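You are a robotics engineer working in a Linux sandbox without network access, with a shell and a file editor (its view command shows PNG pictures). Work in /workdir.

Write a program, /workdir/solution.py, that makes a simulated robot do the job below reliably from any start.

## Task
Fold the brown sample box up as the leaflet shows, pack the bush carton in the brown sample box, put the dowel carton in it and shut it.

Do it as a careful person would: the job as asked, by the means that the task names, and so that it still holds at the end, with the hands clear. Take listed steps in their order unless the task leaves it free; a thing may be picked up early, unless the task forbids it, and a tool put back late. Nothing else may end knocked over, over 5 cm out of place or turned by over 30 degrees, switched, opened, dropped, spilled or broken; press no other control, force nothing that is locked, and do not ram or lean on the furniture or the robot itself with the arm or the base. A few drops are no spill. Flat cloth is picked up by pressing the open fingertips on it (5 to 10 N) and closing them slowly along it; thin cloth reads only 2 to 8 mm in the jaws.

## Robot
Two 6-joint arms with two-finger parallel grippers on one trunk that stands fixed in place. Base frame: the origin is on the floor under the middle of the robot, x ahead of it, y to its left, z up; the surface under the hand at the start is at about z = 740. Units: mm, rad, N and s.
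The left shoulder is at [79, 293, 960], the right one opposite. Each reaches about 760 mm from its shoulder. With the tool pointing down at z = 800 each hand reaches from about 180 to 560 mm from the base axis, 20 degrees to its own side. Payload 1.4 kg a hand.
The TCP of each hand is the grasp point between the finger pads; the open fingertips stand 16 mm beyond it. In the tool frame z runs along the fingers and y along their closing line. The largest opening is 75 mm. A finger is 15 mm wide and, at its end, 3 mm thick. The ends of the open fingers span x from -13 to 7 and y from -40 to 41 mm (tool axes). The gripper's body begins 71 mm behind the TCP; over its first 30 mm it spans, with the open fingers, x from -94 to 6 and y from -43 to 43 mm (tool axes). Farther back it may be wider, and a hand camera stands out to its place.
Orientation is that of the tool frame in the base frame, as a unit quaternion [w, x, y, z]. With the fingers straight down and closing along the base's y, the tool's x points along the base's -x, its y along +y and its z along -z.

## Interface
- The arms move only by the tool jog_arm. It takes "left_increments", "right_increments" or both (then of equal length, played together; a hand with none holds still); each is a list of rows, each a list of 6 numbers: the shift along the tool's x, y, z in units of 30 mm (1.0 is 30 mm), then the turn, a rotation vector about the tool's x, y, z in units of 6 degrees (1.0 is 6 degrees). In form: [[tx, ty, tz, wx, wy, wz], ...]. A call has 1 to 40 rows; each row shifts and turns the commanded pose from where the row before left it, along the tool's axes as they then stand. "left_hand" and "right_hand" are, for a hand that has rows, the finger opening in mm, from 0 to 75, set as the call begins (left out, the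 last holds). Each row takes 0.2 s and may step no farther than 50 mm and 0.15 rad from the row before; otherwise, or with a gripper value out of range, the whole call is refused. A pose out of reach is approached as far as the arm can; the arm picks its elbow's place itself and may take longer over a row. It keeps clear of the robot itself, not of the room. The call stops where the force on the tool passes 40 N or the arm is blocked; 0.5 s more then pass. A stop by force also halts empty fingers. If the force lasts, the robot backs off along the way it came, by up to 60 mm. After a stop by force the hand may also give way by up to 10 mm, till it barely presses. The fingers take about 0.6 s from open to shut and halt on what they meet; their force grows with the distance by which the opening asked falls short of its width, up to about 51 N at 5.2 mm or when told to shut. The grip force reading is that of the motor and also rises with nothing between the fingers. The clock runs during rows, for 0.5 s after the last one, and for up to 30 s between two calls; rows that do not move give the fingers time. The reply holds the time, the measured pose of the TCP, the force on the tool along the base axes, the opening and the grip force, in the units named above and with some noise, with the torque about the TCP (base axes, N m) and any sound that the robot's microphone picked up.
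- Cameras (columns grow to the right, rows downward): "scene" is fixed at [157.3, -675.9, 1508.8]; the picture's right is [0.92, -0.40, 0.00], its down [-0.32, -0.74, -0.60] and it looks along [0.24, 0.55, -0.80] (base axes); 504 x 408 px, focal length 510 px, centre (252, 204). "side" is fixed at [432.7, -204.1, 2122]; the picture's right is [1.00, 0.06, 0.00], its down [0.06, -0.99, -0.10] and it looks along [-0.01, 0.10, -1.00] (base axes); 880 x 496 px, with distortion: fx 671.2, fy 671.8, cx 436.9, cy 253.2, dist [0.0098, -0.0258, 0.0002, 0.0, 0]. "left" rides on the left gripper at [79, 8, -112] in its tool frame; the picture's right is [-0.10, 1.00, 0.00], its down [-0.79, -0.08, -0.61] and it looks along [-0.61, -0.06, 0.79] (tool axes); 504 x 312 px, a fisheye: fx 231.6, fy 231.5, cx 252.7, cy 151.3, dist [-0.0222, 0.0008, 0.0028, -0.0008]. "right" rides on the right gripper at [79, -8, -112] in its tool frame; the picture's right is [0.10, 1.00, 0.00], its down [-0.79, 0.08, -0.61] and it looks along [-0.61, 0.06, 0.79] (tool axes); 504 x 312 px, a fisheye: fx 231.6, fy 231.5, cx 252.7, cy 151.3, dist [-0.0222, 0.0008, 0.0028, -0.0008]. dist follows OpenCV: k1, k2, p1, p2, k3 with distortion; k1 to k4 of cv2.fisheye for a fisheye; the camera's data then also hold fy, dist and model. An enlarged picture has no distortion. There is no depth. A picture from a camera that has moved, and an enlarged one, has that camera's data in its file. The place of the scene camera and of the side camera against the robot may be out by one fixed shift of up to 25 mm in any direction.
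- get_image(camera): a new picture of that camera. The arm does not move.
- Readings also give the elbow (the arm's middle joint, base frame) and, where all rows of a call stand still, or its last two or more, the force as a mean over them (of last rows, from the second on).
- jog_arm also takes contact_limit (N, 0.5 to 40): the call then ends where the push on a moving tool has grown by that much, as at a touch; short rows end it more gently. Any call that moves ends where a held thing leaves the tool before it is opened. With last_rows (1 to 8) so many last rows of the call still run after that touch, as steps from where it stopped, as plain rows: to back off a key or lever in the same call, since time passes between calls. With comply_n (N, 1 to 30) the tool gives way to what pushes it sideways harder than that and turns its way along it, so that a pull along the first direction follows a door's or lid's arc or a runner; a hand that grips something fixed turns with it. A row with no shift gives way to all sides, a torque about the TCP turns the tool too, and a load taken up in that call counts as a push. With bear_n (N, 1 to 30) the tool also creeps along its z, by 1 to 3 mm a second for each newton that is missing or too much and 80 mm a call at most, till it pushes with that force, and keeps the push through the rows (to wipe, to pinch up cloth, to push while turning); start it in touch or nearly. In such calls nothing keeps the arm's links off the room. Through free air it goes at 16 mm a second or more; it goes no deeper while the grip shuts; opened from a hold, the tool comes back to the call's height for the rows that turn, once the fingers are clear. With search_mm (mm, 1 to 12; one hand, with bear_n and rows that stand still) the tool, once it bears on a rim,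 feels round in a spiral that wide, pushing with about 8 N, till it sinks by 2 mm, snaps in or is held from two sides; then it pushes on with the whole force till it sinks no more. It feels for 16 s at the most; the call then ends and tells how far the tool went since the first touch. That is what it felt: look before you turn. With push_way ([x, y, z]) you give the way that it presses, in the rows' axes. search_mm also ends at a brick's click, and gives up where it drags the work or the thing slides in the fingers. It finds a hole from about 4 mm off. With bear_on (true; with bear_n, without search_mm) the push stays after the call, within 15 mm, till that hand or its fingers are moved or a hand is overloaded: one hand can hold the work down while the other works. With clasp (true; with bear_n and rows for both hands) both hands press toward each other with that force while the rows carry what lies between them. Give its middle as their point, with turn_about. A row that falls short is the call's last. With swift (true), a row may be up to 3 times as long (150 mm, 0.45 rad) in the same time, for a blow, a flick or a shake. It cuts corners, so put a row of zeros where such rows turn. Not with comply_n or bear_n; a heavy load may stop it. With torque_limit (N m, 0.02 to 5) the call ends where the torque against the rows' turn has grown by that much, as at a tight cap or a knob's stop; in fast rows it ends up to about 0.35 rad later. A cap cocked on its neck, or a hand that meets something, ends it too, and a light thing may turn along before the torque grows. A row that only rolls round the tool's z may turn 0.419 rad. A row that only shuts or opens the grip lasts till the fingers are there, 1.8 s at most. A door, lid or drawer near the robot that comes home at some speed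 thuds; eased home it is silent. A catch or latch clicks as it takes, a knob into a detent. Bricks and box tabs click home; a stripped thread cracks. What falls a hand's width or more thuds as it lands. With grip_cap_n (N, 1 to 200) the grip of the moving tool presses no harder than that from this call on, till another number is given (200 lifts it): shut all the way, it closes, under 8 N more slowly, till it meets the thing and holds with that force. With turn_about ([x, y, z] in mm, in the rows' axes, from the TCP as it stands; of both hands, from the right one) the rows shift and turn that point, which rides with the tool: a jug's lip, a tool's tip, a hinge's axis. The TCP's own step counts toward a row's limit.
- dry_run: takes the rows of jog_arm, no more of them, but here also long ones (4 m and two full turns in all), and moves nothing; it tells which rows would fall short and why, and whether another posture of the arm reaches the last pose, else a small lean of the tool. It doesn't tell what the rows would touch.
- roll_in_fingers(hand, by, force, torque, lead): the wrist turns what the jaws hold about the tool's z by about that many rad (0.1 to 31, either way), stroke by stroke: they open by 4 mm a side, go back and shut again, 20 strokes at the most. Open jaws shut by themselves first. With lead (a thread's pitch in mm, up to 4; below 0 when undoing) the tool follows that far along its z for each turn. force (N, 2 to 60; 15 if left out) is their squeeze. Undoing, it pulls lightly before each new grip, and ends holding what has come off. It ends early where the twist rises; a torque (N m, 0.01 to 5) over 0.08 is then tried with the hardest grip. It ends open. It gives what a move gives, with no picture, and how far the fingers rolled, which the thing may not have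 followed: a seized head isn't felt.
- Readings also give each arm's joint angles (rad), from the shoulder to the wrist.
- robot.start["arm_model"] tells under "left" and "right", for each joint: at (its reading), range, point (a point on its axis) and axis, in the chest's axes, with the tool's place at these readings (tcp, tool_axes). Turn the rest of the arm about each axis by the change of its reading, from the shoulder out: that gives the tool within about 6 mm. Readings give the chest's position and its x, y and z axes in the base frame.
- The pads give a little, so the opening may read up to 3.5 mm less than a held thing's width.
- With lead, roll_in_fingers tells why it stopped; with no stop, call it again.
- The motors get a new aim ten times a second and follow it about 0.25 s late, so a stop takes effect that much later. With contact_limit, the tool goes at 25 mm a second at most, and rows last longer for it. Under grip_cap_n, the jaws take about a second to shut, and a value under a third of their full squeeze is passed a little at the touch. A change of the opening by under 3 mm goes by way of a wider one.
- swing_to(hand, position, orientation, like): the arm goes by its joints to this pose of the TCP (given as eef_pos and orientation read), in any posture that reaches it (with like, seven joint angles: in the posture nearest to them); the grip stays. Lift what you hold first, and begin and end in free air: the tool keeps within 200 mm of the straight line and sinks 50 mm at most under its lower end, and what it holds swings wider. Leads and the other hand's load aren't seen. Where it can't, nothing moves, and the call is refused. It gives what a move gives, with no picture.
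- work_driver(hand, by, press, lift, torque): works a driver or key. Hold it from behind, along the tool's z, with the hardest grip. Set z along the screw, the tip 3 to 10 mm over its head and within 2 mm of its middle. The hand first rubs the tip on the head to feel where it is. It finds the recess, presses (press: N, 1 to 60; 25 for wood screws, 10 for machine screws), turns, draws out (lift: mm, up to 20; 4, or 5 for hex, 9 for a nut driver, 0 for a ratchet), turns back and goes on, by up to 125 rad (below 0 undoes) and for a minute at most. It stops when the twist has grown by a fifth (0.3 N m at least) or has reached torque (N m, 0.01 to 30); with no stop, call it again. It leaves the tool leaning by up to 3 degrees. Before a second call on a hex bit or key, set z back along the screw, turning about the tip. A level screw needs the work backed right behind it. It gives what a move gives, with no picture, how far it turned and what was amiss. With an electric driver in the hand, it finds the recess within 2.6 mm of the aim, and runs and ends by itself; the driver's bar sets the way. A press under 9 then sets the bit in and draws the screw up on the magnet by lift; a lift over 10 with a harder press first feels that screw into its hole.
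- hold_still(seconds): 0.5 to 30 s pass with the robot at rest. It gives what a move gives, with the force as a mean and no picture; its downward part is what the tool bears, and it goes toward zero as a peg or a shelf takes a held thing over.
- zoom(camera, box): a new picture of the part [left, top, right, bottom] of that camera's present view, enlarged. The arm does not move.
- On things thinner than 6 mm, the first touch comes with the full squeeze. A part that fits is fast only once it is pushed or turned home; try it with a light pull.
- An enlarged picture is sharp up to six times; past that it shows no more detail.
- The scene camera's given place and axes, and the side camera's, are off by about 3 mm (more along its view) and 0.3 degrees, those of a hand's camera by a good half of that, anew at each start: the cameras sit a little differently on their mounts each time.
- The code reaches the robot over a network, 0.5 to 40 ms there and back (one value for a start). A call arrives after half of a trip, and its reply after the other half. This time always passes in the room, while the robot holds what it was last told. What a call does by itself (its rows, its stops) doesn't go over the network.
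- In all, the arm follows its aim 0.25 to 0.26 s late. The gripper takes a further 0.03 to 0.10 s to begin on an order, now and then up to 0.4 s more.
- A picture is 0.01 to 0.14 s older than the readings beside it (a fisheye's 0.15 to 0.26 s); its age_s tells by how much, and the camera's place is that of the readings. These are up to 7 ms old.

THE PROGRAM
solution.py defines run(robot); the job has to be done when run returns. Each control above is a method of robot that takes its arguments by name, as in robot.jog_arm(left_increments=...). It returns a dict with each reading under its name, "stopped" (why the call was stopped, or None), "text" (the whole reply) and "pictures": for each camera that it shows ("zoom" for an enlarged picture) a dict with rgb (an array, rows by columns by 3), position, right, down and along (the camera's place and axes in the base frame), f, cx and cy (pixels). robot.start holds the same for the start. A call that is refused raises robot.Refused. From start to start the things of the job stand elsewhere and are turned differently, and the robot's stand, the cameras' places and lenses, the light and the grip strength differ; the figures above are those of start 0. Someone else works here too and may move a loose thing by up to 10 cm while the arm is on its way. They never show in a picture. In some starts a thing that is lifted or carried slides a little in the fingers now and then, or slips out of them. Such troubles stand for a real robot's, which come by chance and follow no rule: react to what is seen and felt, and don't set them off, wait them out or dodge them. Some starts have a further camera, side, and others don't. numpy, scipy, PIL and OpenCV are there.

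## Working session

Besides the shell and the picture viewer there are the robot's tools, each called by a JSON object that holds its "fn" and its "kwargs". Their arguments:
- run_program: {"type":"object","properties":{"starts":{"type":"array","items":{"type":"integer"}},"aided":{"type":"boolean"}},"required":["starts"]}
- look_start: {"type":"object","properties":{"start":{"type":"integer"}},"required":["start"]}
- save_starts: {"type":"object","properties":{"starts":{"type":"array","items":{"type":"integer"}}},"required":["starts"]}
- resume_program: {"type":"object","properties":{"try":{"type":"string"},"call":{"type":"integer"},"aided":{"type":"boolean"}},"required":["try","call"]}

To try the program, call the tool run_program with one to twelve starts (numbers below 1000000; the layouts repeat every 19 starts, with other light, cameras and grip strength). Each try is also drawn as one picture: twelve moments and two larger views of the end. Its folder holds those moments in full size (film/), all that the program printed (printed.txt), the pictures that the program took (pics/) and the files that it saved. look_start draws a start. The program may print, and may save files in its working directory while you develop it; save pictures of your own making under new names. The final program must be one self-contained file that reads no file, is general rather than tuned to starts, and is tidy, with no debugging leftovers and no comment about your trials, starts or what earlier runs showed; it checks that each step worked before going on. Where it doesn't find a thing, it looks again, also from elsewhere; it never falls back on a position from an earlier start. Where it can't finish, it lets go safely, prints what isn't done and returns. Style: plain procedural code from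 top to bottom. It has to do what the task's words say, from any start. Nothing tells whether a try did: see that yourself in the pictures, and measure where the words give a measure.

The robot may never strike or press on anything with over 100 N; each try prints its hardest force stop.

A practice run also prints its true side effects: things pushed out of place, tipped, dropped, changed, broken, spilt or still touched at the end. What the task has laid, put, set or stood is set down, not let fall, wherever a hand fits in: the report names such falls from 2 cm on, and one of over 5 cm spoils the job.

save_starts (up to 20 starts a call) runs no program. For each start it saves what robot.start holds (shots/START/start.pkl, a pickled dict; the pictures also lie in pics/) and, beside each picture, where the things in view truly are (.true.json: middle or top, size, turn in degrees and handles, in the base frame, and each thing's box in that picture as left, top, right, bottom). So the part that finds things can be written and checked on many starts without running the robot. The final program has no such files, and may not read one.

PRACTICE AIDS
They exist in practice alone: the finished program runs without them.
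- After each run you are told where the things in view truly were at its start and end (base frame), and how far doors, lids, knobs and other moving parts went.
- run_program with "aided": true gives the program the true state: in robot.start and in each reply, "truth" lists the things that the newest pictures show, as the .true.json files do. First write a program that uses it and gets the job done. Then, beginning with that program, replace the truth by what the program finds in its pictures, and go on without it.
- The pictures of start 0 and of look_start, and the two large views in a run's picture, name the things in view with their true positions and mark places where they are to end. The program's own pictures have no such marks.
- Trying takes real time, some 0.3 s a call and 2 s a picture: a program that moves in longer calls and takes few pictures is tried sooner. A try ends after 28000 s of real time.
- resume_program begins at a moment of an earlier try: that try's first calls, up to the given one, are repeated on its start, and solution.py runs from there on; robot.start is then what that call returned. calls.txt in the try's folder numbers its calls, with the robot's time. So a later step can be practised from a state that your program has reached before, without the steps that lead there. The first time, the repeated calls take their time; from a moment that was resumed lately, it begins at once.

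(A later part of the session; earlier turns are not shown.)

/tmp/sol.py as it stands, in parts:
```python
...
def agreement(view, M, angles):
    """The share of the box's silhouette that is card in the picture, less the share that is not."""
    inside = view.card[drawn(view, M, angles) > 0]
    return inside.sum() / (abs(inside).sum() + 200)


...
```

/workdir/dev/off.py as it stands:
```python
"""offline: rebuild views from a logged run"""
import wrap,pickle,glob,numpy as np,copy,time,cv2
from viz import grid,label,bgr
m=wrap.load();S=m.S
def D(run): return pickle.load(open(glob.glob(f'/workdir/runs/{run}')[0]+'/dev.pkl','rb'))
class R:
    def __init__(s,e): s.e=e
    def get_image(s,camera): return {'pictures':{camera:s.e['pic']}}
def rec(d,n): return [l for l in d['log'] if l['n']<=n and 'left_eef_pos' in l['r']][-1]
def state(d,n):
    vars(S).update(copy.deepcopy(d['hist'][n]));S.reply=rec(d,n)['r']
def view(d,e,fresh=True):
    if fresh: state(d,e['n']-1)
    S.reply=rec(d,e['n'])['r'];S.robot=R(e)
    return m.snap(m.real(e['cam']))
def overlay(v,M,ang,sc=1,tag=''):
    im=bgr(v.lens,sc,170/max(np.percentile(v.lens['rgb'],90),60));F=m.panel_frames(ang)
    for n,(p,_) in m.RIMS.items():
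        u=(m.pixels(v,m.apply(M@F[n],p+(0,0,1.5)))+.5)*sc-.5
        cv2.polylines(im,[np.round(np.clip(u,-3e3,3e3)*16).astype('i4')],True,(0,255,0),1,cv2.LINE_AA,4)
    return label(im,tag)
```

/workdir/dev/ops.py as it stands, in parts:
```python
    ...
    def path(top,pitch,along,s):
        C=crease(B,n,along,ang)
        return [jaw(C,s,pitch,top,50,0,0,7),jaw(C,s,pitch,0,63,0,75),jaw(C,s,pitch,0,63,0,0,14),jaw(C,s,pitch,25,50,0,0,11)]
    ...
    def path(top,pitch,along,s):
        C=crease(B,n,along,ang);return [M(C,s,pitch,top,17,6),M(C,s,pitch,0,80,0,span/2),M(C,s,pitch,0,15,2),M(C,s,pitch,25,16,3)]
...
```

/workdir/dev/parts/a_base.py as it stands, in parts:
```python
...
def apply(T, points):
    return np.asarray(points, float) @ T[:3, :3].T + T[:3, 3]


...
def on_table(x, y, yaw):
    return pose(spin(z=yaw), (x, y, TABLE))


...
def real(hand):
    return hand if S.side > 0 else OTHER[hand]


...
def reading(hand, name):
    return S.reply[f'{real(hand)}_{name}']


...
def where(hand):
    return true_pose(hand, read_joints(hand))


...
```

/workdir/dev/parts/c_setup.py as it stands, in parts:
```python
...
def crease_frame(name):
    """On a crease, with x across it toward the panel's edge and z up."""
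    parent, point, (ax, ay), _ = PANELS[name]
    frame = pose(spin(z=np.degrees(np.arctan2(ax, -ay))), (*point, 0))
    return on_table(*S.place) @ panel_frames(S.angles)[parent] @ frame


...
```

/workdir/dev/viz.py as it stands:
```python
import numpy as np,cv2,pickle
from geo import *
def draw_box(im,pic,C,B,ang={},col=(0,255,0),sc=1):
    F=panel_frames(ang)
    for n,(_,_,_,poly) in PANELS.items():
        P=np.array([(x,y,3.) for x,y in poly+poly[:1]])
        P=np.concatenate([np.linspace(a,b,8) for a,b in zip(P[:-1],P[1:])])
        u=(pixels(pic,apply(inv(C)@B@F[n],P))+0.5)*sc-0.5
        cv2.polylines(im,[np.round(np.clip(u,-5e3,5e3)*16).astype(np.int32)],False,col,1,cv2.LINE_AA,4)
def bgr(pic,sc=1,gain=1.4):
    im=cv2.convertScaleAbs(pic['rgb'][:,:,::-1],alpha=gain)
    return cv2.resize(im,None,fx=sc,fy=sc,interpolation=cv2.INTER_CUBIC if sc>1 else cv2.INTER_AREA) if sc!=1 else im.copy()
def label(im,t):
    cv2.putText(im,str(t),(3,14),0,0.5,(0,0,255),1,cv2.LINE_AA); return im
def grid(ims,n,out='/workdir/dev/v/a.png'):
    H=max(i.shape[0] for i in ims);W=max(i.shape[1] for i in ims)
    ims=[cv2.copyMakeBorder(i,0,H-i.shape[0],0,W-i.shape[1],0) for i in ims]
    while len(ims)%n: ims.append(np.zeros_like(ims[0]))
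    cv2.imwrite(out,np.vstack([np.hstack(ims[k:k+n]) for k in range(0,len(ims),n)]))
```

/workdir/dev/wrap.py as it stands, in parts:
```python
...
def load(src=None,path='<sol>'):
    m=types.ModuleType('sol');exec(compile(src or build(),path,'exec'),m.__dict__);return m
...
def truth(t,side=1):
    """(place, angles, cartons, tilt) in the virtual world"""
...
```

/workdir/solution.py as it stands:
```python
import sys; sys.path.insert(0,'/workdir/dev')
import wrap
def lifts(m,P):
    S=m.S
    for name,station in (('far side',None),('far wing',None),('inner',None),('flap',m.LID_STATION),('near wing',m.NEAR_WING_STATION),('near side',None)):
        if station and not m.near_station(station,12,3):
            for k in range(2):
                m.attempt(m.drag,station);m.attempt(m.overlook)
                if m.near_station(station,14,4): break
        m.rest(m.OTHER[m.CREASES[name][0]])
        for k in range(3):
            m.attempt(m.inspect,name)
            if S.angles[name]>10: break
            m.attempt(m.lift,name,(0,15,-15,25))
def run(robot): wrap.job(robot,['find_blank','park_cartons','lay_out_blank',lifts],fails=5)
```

```bash
cd /workdir; cat runs/060*/solution.py; echo ------; cat runs/061*/solution.py; echo -----; grep -n "def lid_up" -A75 dev/ops.py | head -120
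```

```text
import sys; sys.path.insert(0,'/workdir/dev')
from ops import *
def run(robot):
  try:
    resume(robot,56,335)
    h='right';o='left'
    V=[(40,p,a,s) for p in (0,15,25,-15) for a,s in ((30,1),(-30,-1))]
    bend_pass(h,'flap',V,46.7,92)
    lid_up(h,o)
    tuck(h,o)
  finally: save()
------
import sys; sys.path.insert(0,'/workdir/dev')
from ops import *
def run(robot):
  try:
    resume(robot,60,382)
    h='right';o='left';B=S.var['B']
    def say(t):
        B1,a=box();p=apply(inv(B1)@where(o),(0,-W(o)/2,16))[1:]
        rep(f'{t} U{p.round()} F{felt(o).round()}')
    S.var['biasleft']=0;S.goal[o]=where(o);S.push[o]=push(felt(o),where(o),(0,22,16))[1]
    for r,y,z,F in ((20,-26,81,(0,2,-3)),(12,-30,75,(0,1,-4)),(5,-34,68,(0,0,-5)),(0,-38,62,(0,0,-6)),(-5,-40,58,(0,0,-10))):
        move(left=fork(B,r,45,y,z,F,-1),step=6,astep=.06);say(r)
    wait(5);say('wait')
    unhold(h);say('right off')
    move(left=fork(B,-5,45,-40,59,(0,0,-2),-1));say('light')
    move(left=fork(B,-5,45,-40,66,(0,0,0),-1),step=3);say('66')
    move(left=fork(B,-5,45,-40,140,(0,0,0),-1),step=10);say('off')
    wait(10);say('10s');wait(20);say('30s')
    look('end',B[:3,3])
  finally: save()
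-----
293:def lid_up(h,o):
294-    grab_front(o)
295-    transit(h,stick(box()[0],335,90,45)[0],0)
296-    raise_lid(h,o)
297-    push_lid(h,[(t,0) for t in (25,35,45)],45,u=125)
298-    push_lid(h,[(t,0) for t in (55,65,75)],45)
299-    push_lid(h,[(85,0),(90,5)],40)
300-    push_lid(h,[(90,12)],35);rep('lid12')
301-    B,ang=box()
302-    move(left=fork(B,0,30,-78,32),grip={o:30},opts=FREE,still=1)
303-    move(left=[fork(B,20,30,-78,48),fork(B,50,30,-78,50)],astep=.08);rep('rolled')
304-    for l,p in ((25,35),(40,30),(55,25)):
305-        push_lid(h,[(90,l)],p,u=100)
306-    rep('lid55')
```

```bash
cd /workdir/dev; python3 tr.py 066_start6 640 790 | cut -c1-170
```

```text
640 fingers r [ 38 308   0][ 38 282   2] w26 G6 F12 flap:52 [377 -29 177]  
641 lift r [ 43 308   3][ 43 278   6] w29 G0 F5 flap:48   stopped in row 1 (right hand): the held thing left the tool;
642 lift l [ 115 -309  175][ 120 -384  175] w75 G0 F2 r [ 40 304   3][ 40 278   2] w26 G2 F16 flap:59 [376 -27 176]  
643 lift r [ 40 300   6][ 40 278   2] w22 G2 F15 flap:70   
644 lift r [ 40 295   9][ 40 277   2] w20 G2 F15 flap:84   
645 lift r [ 40 291  11][ 40 276   2] w17 G6 F13 flap:96   
646 lift r [ 41 289  17][ 41 275   9] w17 G3 F3 lid:2   stopped in row 3 (right hand): the held thing left the tool;
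647 lift l [ 115 -310  175][ 120 -385  175] w75 G0 F1 r [ 42 286  17][ 42 272   9] w16 G3 F5  [376 -25 176]  stopped in row 2 (right hand): the held thing left the tool;
648 lift l [ 115 -309  175][ 120 -384  175] w75 G0 F1 r [ 45 285  17][ 45 272   8] w16 G2 F4 flap:100 [374 -24 176]  stopped in row 2 (right hand): the held thing left th
649 lift l [ 115 -310  175][ 120 -385  174] w75 G0 F2 r [ 42 282  11][ 42 272   3] w13 G0 F14 lid:0 flap:112   
650 lift r [ 43 324  52][ 43 273   5] w70 G0 F7 flap:58   
651 lift r [ 43 333  75][ 42 263  75] w70 G0 F3  [373 -26 176]  
652 travel r [ 34 357  85][ 33 282  85] w75 G0 F2    
654 travel r [ 67 396 173][ 72 322 173] w75 G0 F3    
655 travel l [  2 -76 135][   2 -148  116] w75 G0 F2    
657 travel r [  0 347  74] w0 G45 F5    
658 travel l [ -2 -47  93][ -2 -92  93] w45 G0 F4    
659 pinch_front l [ -2 -49  31][ -1 -93  30] w45 G0 F0    
660 fingers l [ -2 -68  29][ -2 -77  29] w9 G35 F2  [373 -28 176]  
661 push_back_up l [ -2 -74  30][ -2 -83  28] w9 G34 F4 inne:101 [373 -26 176] tilt11 
662 push_back_up r [  0 254  17] w0 G44 F1   tilt11 
663 push_back_up l [ -2 -70  29][ -2 -78  29] w9 G34 F3 lid:6   
664 push_back_up r [  1  73 170] w0 G44 F2 back:83 lid:10 [374 -22 177]  
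665 push_back_up    
666 push_back_up r [  0 292 109] w0 G44 F6 lid:0   
667 fingers l [ -2 -52  28][ -2 -96  28] w45 G0 F1 top:78   
668 push_back_up l [ -1 -52  96][ -1 -96  96] w45 G0 F2    
669 travel r [ 67 361 175] w0 G44 F1 back:38   
670 travel l [ -2 -72 130][  -2 -145  111] w75 G0 F2    
672 travel l [  78 -229   74][  83 -304   74] w75 G0 F2    
674 pick l [  78 -231    1][  83 -306    1] w75 G0 F1    
675 pick l [  79 -245    1][  83 -293    1] w48 G50 F2    
676 pick l [  80 -246   27][  83 -294   27] w48 G50 F3    
677 put_in l [  80 -246   81][  84 -293   80] w48 G50 F4    
678 travel l [-12   7  85][-59   7  85] w48 G49 F3    
680 travel l [ 113 -322  172][ 116 -370  172] w48 G50 F4    
681 travel r [ 21  77 195][ 74  24 195] w75 G0 F3    
683 travel r [ 71 403 174][ 75 328 174] w75 G0 F6    
684 travel l [-10   6  77][-57   6  76] w48 G50 F12    
685 set_down l [-9  6  6][-57   6   6] w48 G50 F4    
686 set_down l [-2  5  7][-65   5   7] w62 G0 F0    
687 set_down l [-3  4 88][-65   4  88] w62 G0 F9    
688 travel l [ 5  4 87][-70   4  86] w75 G0 F1    
690 travel l [ -76 -362   74][ -80 -437   74] w75 G0 F9    
692 pick l [ -58 -359    1][ -63 -433    2] w75 G0 F2    
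693 pick l [ -57 -373    2][ -60 -418    2] w45 G49 F1    
694 pick l [ -57 -372   25][ -60 -417   25] w45 G49 F3    
695 put_in l [ -57 -373   78][ -60 -418   78] w45 G49 F5    
696 travel l [57  6 85][12  6 85] w45 G49 F3    
698 travel l [ 109 -321  173][ 111 -366  174] w45 G48 F2    
699 travel r [ 21  79 196][ 73  26 197] w75 G0 F2    
701 travel r [ 72 404 175][ 77 329 174] w75 G0 F5    
702 travel l [58  4 80][13  4 80] w45 G48 F10    
703 set_down l [57  5  8][12  5  8] w45 G48 F9    
704 set_down l [65  4  8][5 4 8] w60 G0 F1    
705 set_down l [65  3 89][ 5  3 89] w60 G0 F4    
706 travel l [73  4 89][-2  4 88] w75 G0 F2    
708 travel r [ 73 404 174][ 77 329 174] w75 G0 F2    
709 travel l [  0 -74 134][  -1 -146  115] w75 G0 F1    
711 travel l [ 109 -305  173][ 113 -380  173] w75 G0 F4    
712 travel r [ 22  79 195][ 74  25 195] w75 G0 F2    
714 travel r [ -1 304 130] w0 G40 F4 back:29 lid:-2 flap:53   
715 travel l [  1 -51  93][  2 -95  93] w45 G0 F3    
716 pinch_front l [ -1 -50  34][ -1 -95  34] w45 G0 F5    
717 fingers l [ -1 -67  32][ -1 -76  32] w9 G35 F2 inne:102 [375 -21 177]  
718 swing_lid r [ -1  60 167] w0 G40 F8 back:90 lid:9   
719 swing_lid l [  0 -48  35][  0 -78  35] w30 G0 F8    
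720 swing_lid l [ -1 -58  76][ -1 -77  53] w30 G0 F3    
721 swing_lid r [  0  -3 120] w0 G40 F7 top:76 lid:52   
722 tuck_lid l [  1 -99 189][   1 -140  170] w45 G0 F2 r [ -2   6 110] w0 G40 F3 nbear:90 lid:54   
724 tuck_lid l [  1 -30 169][  1 -70 150] w45 G0 F7    
725 tuck_lid l [  0 -30 145][  0 -70 126] w45 G0 F3 flap:60   
726 tuck_lid r [  1  71 146] w0 G40 F7    
727 travel r [ 0 98 92] w0 G40 F6    
728 tuck_lid r [-1 84 17] w0 G40 F2    
729 tuck_lid r [ 2 80 -1] w0 G40 F16    
730 fold_flap l [ -1 -30 142][ -1 -70 123] w45 G0 F4 flap:72   
731 fold_flap l [  0 -23 134][ -1 -64 114] w45 G0 F3 back:84 lid:62 flap:80   
732 fold_flap l [  0 -20 128][  0 -61 108] w45 G0 F3 flap:90   
734 fold_flap l [  0 -11 121][  0 -52 102] w45 G1 F2 lid:65 flap:94   
735 fold_flap l [  0 -12 118][  0 -52  98] w45 G0 F3    
736 fold_flap l [  0 -14 108][  0 -55  89] w45 G1 F7 lid:70   
737 fold_flap l [ -1 -16 103][ -1 -57  84] w45 G0 F6 back:85 lid:71 flap:92 [375 -22 177]  
738 fold_flap l [  0 -20  95][  0 -61  76] w45 G1 F2 lid:74 flap:88   
739 fold_flap l [ -1 -21  95][ -1 -61  75] w45 G1 F5    
740 tuck_lid l [ -2 -25  93][ -2 -70  86] w45 G2 F17    
741 tuck_lid l [ -1 -22  92][ -1 -67  92] w45 G0 F21    
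742 tuck_lid fbear:90 back:90 lid:87 flap:16   
743 lift_off r [ 4 85 65] w0 G40 F2    
744 tuck_lid l [ -1 -34  67][ -1 -79  69] w45 G0 F2 lid:85 flap:34   
745 tuck_lid l [  0 -36 128][  0 -81 132] w45 G0 F10 back:84 lid:66   
746 travel r [ 72 367 174] w0 G40 F3    
747 travel l [ -1 -71 134][  -1 -143  115] w75 G0 F1 lid:63 flap:37   
749 travel r [  2 302 127] w0 G40 F2    
750 travel l [  0 -57  93][   0 -101   94] w45 G0 F4 lid:68 flap:78 [374 -40 177]  
751 pinch_front l [ -2 -55  34][ -2 -99  35] w45 G0 F2 inne:104 back:87 lid:81 flap:69 [375 -58 177]  
752 fingers l [ -2 -76  33] w0 G11 F1 back:84 lid:67 flap:55   
```

```bash
cd /workdir; sed -n 306,360p dev/ops.py; cat runs/060*/printed.txt | cut -c1-220 | tail -32; cat runs/061*/printed.txt | cut -c1-220 | tail -16
```

```text
    rep('lid55')
337 down in [-23.4   0.5] out [51.1  1.4] roll 0.7 w 74.5 G 0.2 F 17 th 31.5
338 grip in [-22.9   0.9] out [42.5  1.1] roll 0.2 w 65.4 G 0.0 F 16 th 31.5
339 grip in [-22.7   0.8] out [41.3  1.3] roll 0.5 w 64.0 G 8.5 F 16 th 32.4
340 roll in [-20.8   1. ] out [37.5  8.6] roll 7.4 w 58.8 G 0.2 F 18 th 43.9
341 roll in [-20.1   1.6] out [33.9 15.1] roll 14.1 w 55.6 G 0.1 F 18 th 53.3
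342 roll in [-19.9   2. ] out [28.9 20.8] roll 21.0 w 52.3 G 0.1 F 14 th 62.5
343 roll in [-19.6   1.9] out [23.5 24.7] roll 27.8 w 48.8 G 0.1 F 15 th 70.4
344 roll in [-18.7   2.5] out [18.6 28. ] roll 34.4 w 45.2 G 0.0 F 14 th 77.1
345 roll in [-12.7   2.7] out [17.8 31. ] roll 42.8 w 41.6 G 0.0 F 15 th 69.4
346 wait in [-12.8   2.8] out [17.7 31.1] roll 42.8 w 41.6 G 0.0 F 15 th 69.3
348 let go [401.9 -16.9] 172.4 bear+:87 flap:38 w 0.0 74.6
choose left ((114, 'joint3'), (-10,))
351 grabbed [401.9 -17.1] 172.4 inner:100 w 9.1 74.6
353 tilted [402.2 -15.4] 172.4 z756.0 tilt11 back:-2 w 9.1 0.0
355 under [402.6 -15. ] 172.3 top:80 back:8 lid:7 flap:44 w 9.1 0.0
359 lid12 [402.6 -12.8] 172.1 bear+:90 bear-:90 inner:101 back:90 lid:10 flap:38 w 9.0 0.0
361 rolled [408.  -16.2] 171.1 z747.0 tilt4 top:78 lid:6 w 30.2 0.0
364 lid55 [413. -13.] 173.8 lid:52 wing-:87 w 30.2 0.0
365 away L[-132.  169.] F[0. 0. 1.] R[  7. 108.] [414.2 -11. ] 173.7 lid:54 w 30.0 0.0
367 on flap L[-70. 131.] F[ 0. -1. -2.] R[  7. 107.] [414.2 -11. ] 173.7 lid:55 flap:44 w 45.0 0.0
371 stop L[-71. 131.] F[-0. -1. -2.] R[86. -3.] [414.2 -11. ] 173.7  w 45.0 0.0
372 58,45.6 [-70. 128.] L[-71. 128.] F[-0. -1. -2.] R[82. -3.] [414.2 -15.6] 173.9 lid:56 flap:45 w 45.1 0.0
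373 59,70 [-67. 116.] L[-66. 118.] F[-0. -3. -3.] R[80. -3.] [414. -17.] 173.8 lid:58 flap:63 w 45.2 0.0
374 60,82 [-64. 109.] L[-61. 110.] F[-0. -5. -3.] R[80. -3.] [414. -17.] 173.8 flap:82 w 45.2 0.0
375 61,94 [-61. 104.] L[-54. 105.] F[-1. -5. -3.] R[80. -3.] [414. -17.] 173.8 flap:100 w 45.2 0.0
376 62,105 [-57. 100.] L[-47.  99.] F[-1. -4. -2.] R[80. -3.] [414. -17.] 173.8 lid:54 flap:112 w 45.2 0.0
377 64,105 [-58.  95.] L[-49.  98.] F[-1. -3. -2.] R[80. -3.] [414. -17.] 173.8  w 45.2 0.0
378 67,105 [-60.  88.] L[-53.  93.] F[-0. -2. -2.] R[80. -3.] [414. -17.] 173.8 lid:58 flap:110 w 45.4 0.0
379 70,105 [-62.  81.] L[-57.  84.] F[-0. -2. -2.] R[80. -3.] [414. -17.] 173.8 lid:63 flap:106 w 45.2 0.0
380 73,105 [-63.  74.] L[-60.  76.] F[-0. -2. -3.] R[80. -3.] [414. -17.] 173.8 lid:67 flap:104 w 45.4 0.0
381 76,103 [-64.  66.] L[-65.  68.] F[-0. -1. -3.] R[80. -3.] [414. -17.] 173.8 lid:73 flap:99 w 45.4 0.0
382 in picture
383 20 U[-23.  82.] F[-0. -1. -3.] [414.2 -17. ] 173.7 back:89 lid:76 flap:97 w 45.1 0.0
384 12 U[-27.  69.] F[-0.  1. -2.] [414.2 -17. ] 173.7 lid:83 wing+:88 wing-:88 flap:95 w 45.1 0.0
385 5 U[-29.  60.] F[ 0.  1. -2.] [414.2 -11.8] 173.9 lid:87 flap:92 w 45.1 0.0
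386 0 U[-30.  56.] F[ 0.  1. -4.] [414.4 -11.6] 173.9 lid:90 flap:90 w 45.1 0.0
387 -5 U[-30.  51.] F[ 0.  2. -8.] [414.4 -11.6] 173.9 lid:92 flap:88 w 45.0 0.0
388 wait U[-30.  51.] F[ 0.  2. -8.] [414.4 -11.6] 173.9  w 45.0 0.0
389 right off U[-30.  51.] F[ 0.  2. -8.] [414.4 -11.6] 173.9  w 45.0 0.0
390 light U[-32.  53.] F[0. 1. 0.] [414.2 -11.2] 173.9  w 45.0 0.0
391 66 U[-34.  60.] F[1. 0. 2.] [414.2 -11.2] 173.9  w 45.0 0.0
392 off U[-33. 140.] F[0. 0. 0.] [414.2 -11.2] 173.9  w 45.0 0.0
393 10s U[-33. 140.] F[0. 0. 0.] [414.2 -11.2] 173.9  w 45.0 0.0
394 30s U[-33. 140.] F[0. 0. 0.] [414.2 -11.2] 173.9  w 45.0 0.0
395 end picture
```

```bash
cd /workdir/dev; cat lt.py; python3 lt.py 069_start6 all | cut -c1-200 | head -60
```

```text
"""detailed trace of lift passes: lt.py RUN [all]"""
import sys,glob
from off import *
for run in sorted(glob.glob(f'/workdir/runs/{sys.argv[1]}*')):
    d=pickle.load(open(run+'/dev.pkl','rb'));seq=[];cur=None
    for l in d['log']:
        if 'lift' in l['stack']:
            if cur is None: cur=[];seq.append(cur)
            cur.append(l)
        else: cur=None
    for c in seq:
        side=d['hist'][c[0]['n']].get('side',1)
        tr=[wrap.truth(l['r'].get('truth'),side) for l in c]
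        state(d,c[0]['n'])
        h=[h for h in m.HANDS if m.real(h)+'_increments' in c[0]['args']][0]
        q=m.apply(m.inv(m.on_table(*S.place))@m.where(h),m.TIP)
        n=min((np.linalg.norm(q[:2]-m.PANELS[n][3].mean(0)),n) for n in m.CREASES if m.CREASES[n][0]==h)[1]
        a0=tr[0][1].get(n,0);out=[]
        if a0>8 and len(sys.argv)<3: continue
        for l,t in zip(c[1:-2],tr[1:-2]):
            if l['name']!='jog_arm' or l['n'] not in d['hist']: continue
            state(d,l['n']);T=m.where(h);w=m.reading(h,'width')
            Tc=m.inv(m.crease_frame(n))@T
            lean=np.degrees(np.arcsin(Tc[1,2]))
            tx=5 if (Tc[:3,0][2]<-.1) else -8 if Tc[:3,0][2]>.1 else 0
            tp=m.apply(Tc,[(tx,-w/2,16),(tx,w/2,16)]);tp=tp[np.argsort(tp[:,0])]
            roll=np.degrees(np.arctan2(tp[1,2]-tp[0,2],tp[1,0]-tp[0,0]));a=t[1].get(n,0)
            if roll<-1:
                if h+'_hand' in l['args'] or m.OTHER[h]+'_hand' in l['args']: out.append(f"x{tp[0,0]:.0f} dz{tp[0,2]-tp[1,2]:.1f} w{w:.1f} G{m.reading(h,'gripper_force'):.0f}")
            elif roll<30: out.append(f"[r{roll:.0f} d{a-roll:.1f} x{tp[0,0]:.0f} w{w:.0f} G{m.reading(h,'gripper_force'):.0f}]")
        top=max(t[1].get(n,0) for t in tr)
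        print(run[-9:],c[0]['n'],n[:6],f'lean{lean:.0f} a{a0:.0f}','OK ' if top>30 else 'BAD',f'{top:.0f}','|'.join(out))
69_start6 73 far si lean1 a0 OK  44 x1 dz2.3 w56.1 G3|x2 dz2.1 w54.8 G11|[r-1 d2.5 x1 w55 G10]|[r4 d3.3 x-2 w52 G12]|[r12 d3.5 x-4 w52 G12]|[r22 d3.5 x-4 w52 G11]
69_start6 93 far wi lean1 a0 OK  46 x2 dz2.3 w48.9 G2|x4 dz2.1 w46.6 G10|[r-1 d3.0 x3 w47 G10]|[r4 d4.6 x0 w43 G8]|[r12 d4.9 x-1 w43 G22]|[r23 d5.0 x-2 w43 G22]
69_start6 113 inner lean1 a-0 OK  37 x0 dz2.4 w56.3 G8|x-1 dz1.2 w56.1 G8|[r4 d2.7 x-0 w53 G10]|[r12 d1.9 x-0 w49 G7]|[r23 d0.7 x-2 w49 G22]
69_start6 141 flap lean-0 a0 OK  43 x4 dz1.9 w47.2 G1|x5 dz1.9 w45.8 G9|x3 dz1.3 w45.8 G8|[r4 d3.1 x1 w45 G20]|[r12 d3.4 x0 w45 G17]|[r22 d3.5 x-0 w44 G13]
69_start6 170 near w lean15 a0 OK  37 x-0 dz2.2 w50.2 G8|[r-1 d2.6 x-1 w50 G9]|[r5 d3.4 x0 w48 G14]|[r13 d4.1 x-1 w47 G12]|[r24 d5.2 x-1 w47 G10]
69_start6 188 near s lean1 a0 OK  43 x1 dz2.3 w57.5 G10|x-1 dz1.1 w57.5 G10|[r4 d2.8 x-0 w55 G7]|[r12 d2.8 x0 w52 G11]|[r23 d2.9 x-1 w51 G11]
```

```bash
cd /workdir/dev; cat > /tmp/est.py <<'E'
import sys,glob
sys.path.insert(0,'/workdir/dev')
from off import *
for run in sorted(glob.glob('/workdir/runs/066_start6')+glob.glob('/workdir/runs/069_*')):
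    d=pickle.load(open(run+'/dev.pkl','rb'));seq=[];cur=None
    for l in d['log']:
        if 'lift' in l['stack']:
            if cur is None: cur=[];seq.append(cur)
            cur.append(l)
        else: cur=None
    for c in seq:
        side=d['hist'][c[0]['n']].get('side',1)
        tr=[wrap.truth(l['r'].get('truth'),side) for l in c]
        state(d,c[0]['n'])
        h=[h for h in m.HANDS if m.real(h)+'_increments' in c[0]['args']][0]
        q=m.apply(m.inv(m.on_table(*S.place))@m.where(h),m.TIP)
        n=min((np.linalg.norm(q[:2]-m.PANELS[n][3].mean(0)),n) for n in m.CREASES if m.CREASES[n][0]==h)[1]
        a0=tr[0][1].get(n,0);out=[]
        if n!='flap' and a0<14: continue
        for l,t in zip(c[1:-2],tr[1:-2]):
            if l['name']!='jog_arm' or l['n'] not in d['hist']: continue
            state(d,l['n']);T=m.where(h);w=m.reading(h,'width')
            Tc=m.inv(m.crease_frame(n))@T
            tp=m.apply(Tc,[(0,-w/2,16),(0,w/2,16)]);tp=tp[np.argsort(tp[:,0])]
            roll=np.degrees(np.arctan2(tp[1,2]-tp[0,2],tp[1,0]-tp[0,0]));a=t[1].get(n,0)
            est=roll+np.degrees(np.arccos(min(1,(w+tp[0,0]*np.cos(np.radians(roll)))/m.CREASES[n][1])))
            if roll>10: out.append(f"r{roll:.0f} w{w:.0f} {est:.0f}/{a:.0f}")
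        print(run[-9:],c[0]['n'],n[:6],f'a{a0:.0f}',' | '.join(out))
E
python3 /tmp/est.py | cut -c1-170
```

```text
66_start6 124 far si a17 r11 w47 39/32 | r21 w47 54/43 | r31 w47 65/53 | r41 w47 76/63
66_start6 189 near s a29 r20 w42 58/55 | r30 w42 70/66 | r40 w42 81/76
66_start6 286 inner a16 r11 w49 11/16 | r21 w49 38/25 | r31 w49 52/33 | r41 w48 64/39
66_start6 299 inner a17 r11 w47 21/18 | r11 w46 21/11
66_start6 309 inner a15 r10 w48 28/28 | r21 w47 44/37 | r31 w47 59/45 | r41 w47 70/53
66_start6 322 inner a26 r21 w44 53/49 | r30 w44 64/56 | r40 w44 76/64
66_start6 452 far wi a29 r11 w36 39/46 | r22 w36 56/57 | r31 w36 68/67 | r41 w35 79/77
66_start6 502 near w a21 r10 w41 28/35 | r21 w39 46/47 | r31 w39 61/58 | r41 w38 73/68
66_start6 580 flap a1 r21 w44 33/24 | r30 w44 50/34 | r41 w41 69/16
66_start6 592 flap a16 r10 w42 23/30 | r21 w42 41/41 | r30 w42 57/50 | r41 w41 71/61
66_start6 605 flap a32 r20 w36 61/52 | r30 w36 74/63 | r40 w36 85/73
66_start6 620 flap a40 r12 w19 75/77 | r20 w18 86/86
66_start6 635 flap a44 r19 w20 82/84 | r29 w17 96/96 | r30 w17 99/97 | r30 w16 102/98 | r32 w16 105/100 | r39 w13 115/112
69_start3 180 flap a0 r12 w44 34/16 | r23 w44 49/26 | r31 w44 56/34 | r40 w41 70/16
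69_start4 166 flap a0 r12 w44 32/15 | r23 w44 48/26 | r31 w44 53/34 | r40 w44 64/43
69_start6 141 flap a0 r12 w45 28/15 | r22 w44 43/26 | r31 w44 46/34 | r40 w43 62/43
69_start8 124 flap a0 r13 w44 32/17 | r24 w44 45/28 | r32 w43 52/35 | r41 w43 64/44
```

```bash
cd /workdir/dev; python3 - <<'E'
from off import *
d=D('066_start6')
r=rec(d,707)['r']
for e in r['truth']:
    if any(k in e['name'] for k in ('top','inner','lid','back wall')) or e['name']=='brown sample box': print({k:v for k,v in e.items() if k not in('box','boxes')})
last=None
for l in d['log']:
    t=l['r'].get('truth')
    if not t: continue
    a=wrap.truth(t)[1]
    if l['n']>380 and 'top' in a and 'inner' in a and 'front' in a:
        v=np.array([a['front'],a['top'],a['inner']])
        if last is None or abs(v-last).max()>.6:
            last=v;print(l['n'],[f for f in l['stack'] if f not in('move','play','wait','attempt')][-2:],v, l['args'].get('left_hand'),l['r'].get('left_width'))
E
ls ../runs/066_start6; tail -30 ../runs/066_start6/printed.txt | cut -c1-250
```

```text
{'name': 'brown sample box', 'centre': [374.0, -23.0, 741.0], 'size': [183.0, 153.0, 3.0], 'yaw': 177.0, 'tilt': 0, 'foot_top_z': [740.0, 743.0]}
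{'name': 'brown sample box wall top', 'centre': [379.0, 51.0, 797.0], 'moves': 'turns', 'axis': [1.0, -0.06, 0.0], 'pivot': [379.0, 54.0, 796.0], 'now': 78.0, 'shut_open': [90.0, 0.0]}
{'name': 'brown sample box inner wall', 'centre': [379.0, 47.0, 771.0], 'handles': [[379.0, 46.0, 752.0]], 'moves': 'turns', 'axis': [1.0, -0.06, 0.0], 'pivot': [379.0, 47.0, 798.0], 'now': 101.1, 'shut_open': [90.0, 0.0]}
{'name': 'brown sample box back wall', 'centre': [369.0, -121.0, 759.0], 'moves': 'turns', 'axis': [-1.0, 0.06, 0.0], 'pivot': [370.0, -99.0, 741.0], 'now': 38.1, 'shut_open': [90.0, 0.0]}
{'name': 'brown sample box lid flap', 'centre': [361.0, -252.0, 887.0], 'handles': [[361.0, -251.0, 903.0]], 'moves': 'turns', 'axis': [-1.0, 0.06, 0.0], 'pivot': [361.0, -255.0, 864.0], 'now': 57.4, 'shut_open': [90.0, 0.0]}
{'name': 'brown sample box right lid wing', 'centre': [279.0, -183.0, 838.0], 'handles': [[279.0, -182.0, 861.0]], 'moves': 'turns', 'axis': [0.05, 0.78, -0.62], 'pivot': [277.0, -193.0, 820.0], 'now': 92.5, 'shut_open': [90.0, 0.0]}
381 ['fold_front', 'roll_front'] [ 90.   27.4 121.1] 30.0 30.0
382 ['fold_front', 'roll_front'] [ 90.5  56.7 122.5] 0.0 8.4
383 ['fold_front', 'roll_front'] [ 90.5  57.6 121.7] 7.5 8.4
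384 ['fold_front', 'roll_front'] [ 90.5  58.7 120.8] None 8.4
385 ['fold_front', 'roll_front'] [ 90.4  62.5 117.2] None 8.6
386 ['fold_front', 'roll_front'] [ 90.4  60.2 119.3] None 8.6
387 ['fold_front', 'roll_front'] [ 90.5  68.8 111.2] None 9.9
389 ['fold_front', 'roll_front'] [ 90.3  71.3 108.8] None 9.2
390 ['fold_front', 'roll_front'] [89.6 79.8 99.4] 16.0 16.2
391 ['fold_front', 'roll_front'] [90.5 79.8 99.3] None 16.2
392 ['fold_front', 'roll_front'] [89.6 80.7 98.5] 60.0 60.1
603 ['inspect', 'travel'] [89.6 80.1 99. ] None 75.0
660 ['pinch_front', 'fingers'] [ 89.7  79.9 100.5] 0.0 8.8
667 ['push_back_up', 'fingers'] [ 89.6  78.  101.1] 45.0 44.7
717 ['pinch_front', 'fingers'] [ 89.7  77.9 102.4] 0.0 8.8
719 ['shut_box', 'swing_lid'] [ 89.6  76.7 102.4] 30.0 29.8
721 ['shut_box', 'swing_lid'] [ 89.7  76.  103. ] None 29.8
751 ['swing_lid', 'pinch_front'] [ 89.7  74.8 104.2] None 44.7
calls.txt
dev.pkl
film
film.png
pics
printed.txt
sol.py
solution.py
  [624] ['raise_panel', 'attempt'] stopped in row 1 (right hand): the held thing left the tool; the commanded pose is now the measured one
  [629] ['attempt', 'lift'] stopped in row 3 (right hand): the held thing left the tool; the commanded pose is now the measured one
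634 t1068 look r  [377 -23 177]  d[-1.3 -0.6  0.1] nbear 93/87 top 66/80 flap 42/44 
  [638] ['raise_panel', 'attempt'] stopped in row 1 (right hand): the held thing left the tool; the commanded pose is now the measured one
  [641] ['attempt', 'lift'] stopped in row 1 (right hand): the held thing left the tool; the commanded pose is now the measured one
  [646] ['attempt', 'lift'] stopped in row 3 (right hand): the held thing left the tool; the commanded pose is now the measured one
  [647] ['attempt', 'lift'] stopped in row 2 (right hand): the held thing left the tool; the commanded pose is now the measured one
  [648] ['attempt', 'lift'] stopped in row 2 (right hand): the held thing left the tool; the commanded pose is now the measured one
653 t1094 look r  [372 -26 176]  d[-1.5 -0.3  0. ] nbear 93/87 top 66/80 flap 57/58 
== crease_lid True call 653 t1094 [373 -26 176]
656 t1098 look l  [372 -27 176]  d[-0.6 -0.4 -0.1] nbear 93/87 top 66/80 back 0/nan nwing 106/92 
671 t1132 look l  [375 -22 176]  d[ 0.4  0.4 -0.2] nbear 93/88 top 66/78 back 38/nan nwing 99/92 
== raise_back True call 671 t1132 [374 -23 177]
673 t1134 carton bush l True [311 252   1] [-0.2  3.2  0.7]
679 t1144 look l False [375 -22 176]  d[ 0.3  0.4 -0.3] nbear 93/88 top 66/78 
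682 t1150 look r  [374 -19 177]  d[-0.8  3.2  0.1] nbear 93/88 top 66/78 nwing 99/92 
689 t1162 carton bush l True [406 -27 267] [0.5 0.7 0. ]
== pack_bush True call 689 t1162 [374 -23 177]
691 t1166 carton dowel l True [455 372  -7] [-1.7  4.  -0.1]
697 t1176 look l False [374 -19 177]  d[-0.9  3.2  0.1] nbear 93/88 top 66/78 nwing 99/92 
700 t1183 look r  [374 -20 177]  d[-0.1  2.9  0.2] nbear 93/88 top 66/78 nwing 99/92 
707 t1195 carton dowel l True [339 -24 266] [-1.4 -2.1 -0.7]
== pack_dowel True call 707 t1195 [374 -23 177]
710 t1201 look l False [374 -20 177]  d[-0.1  2.8  0.2] nbear 93/88 top 66/78 back 37/nan lid 0/0 nwing 99/92 
713 t1207 look r  [375 -19 177]  d[0.2 4.  0.1] nbear 93/88 top 65/78 back 36/38 lid 1/0 nwing 99/92 
723 t1232 look l  [371 -21 176]  d[-3.5 -0.1 -0.4] top 65/76 lid 52/54 nwing 99/92 flap 52/53 
733 t1244 look l  [373 -16 177]  d[-2.2  4.3  0.4] top 65/76 lid 60/63 nwing 99/92 flap 43/90 
748 t1271 look l  [373 -21 176]  d[-2.   1.  -0.3] top 65/76 back 85/84 lid 61/63 nwing 99/92 flap 90/37 
swing_lid: the front wall is not in the fingers
ABORT 752
```

```bash
cd /workdir/dev; python3 - <<'E'
from off import *
d=D('066_start6')
ims=[]
for e in d['pics']:
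    if e['n'] in (679,697,710,723,748,713):
        v=view(d,e)
        p,a,c,_=wrap.truth(rec(d,e['n'])['r']['truth'])
        ang={**S.angles,**a}
        M=m.inv(m.eye(v))@m.on_table(*p)
        ims.append(overlay(v,M,ang,1,f"{e['n']} agr {m.agreement(v,M,ang):.2f}"))
        ims.append(cv2.cvtColor(np.uint8((v.card+1)*127),cv2.COLOR_GRAY2BGR))
grid(ims,4)
E
```

```text
(no output)
```

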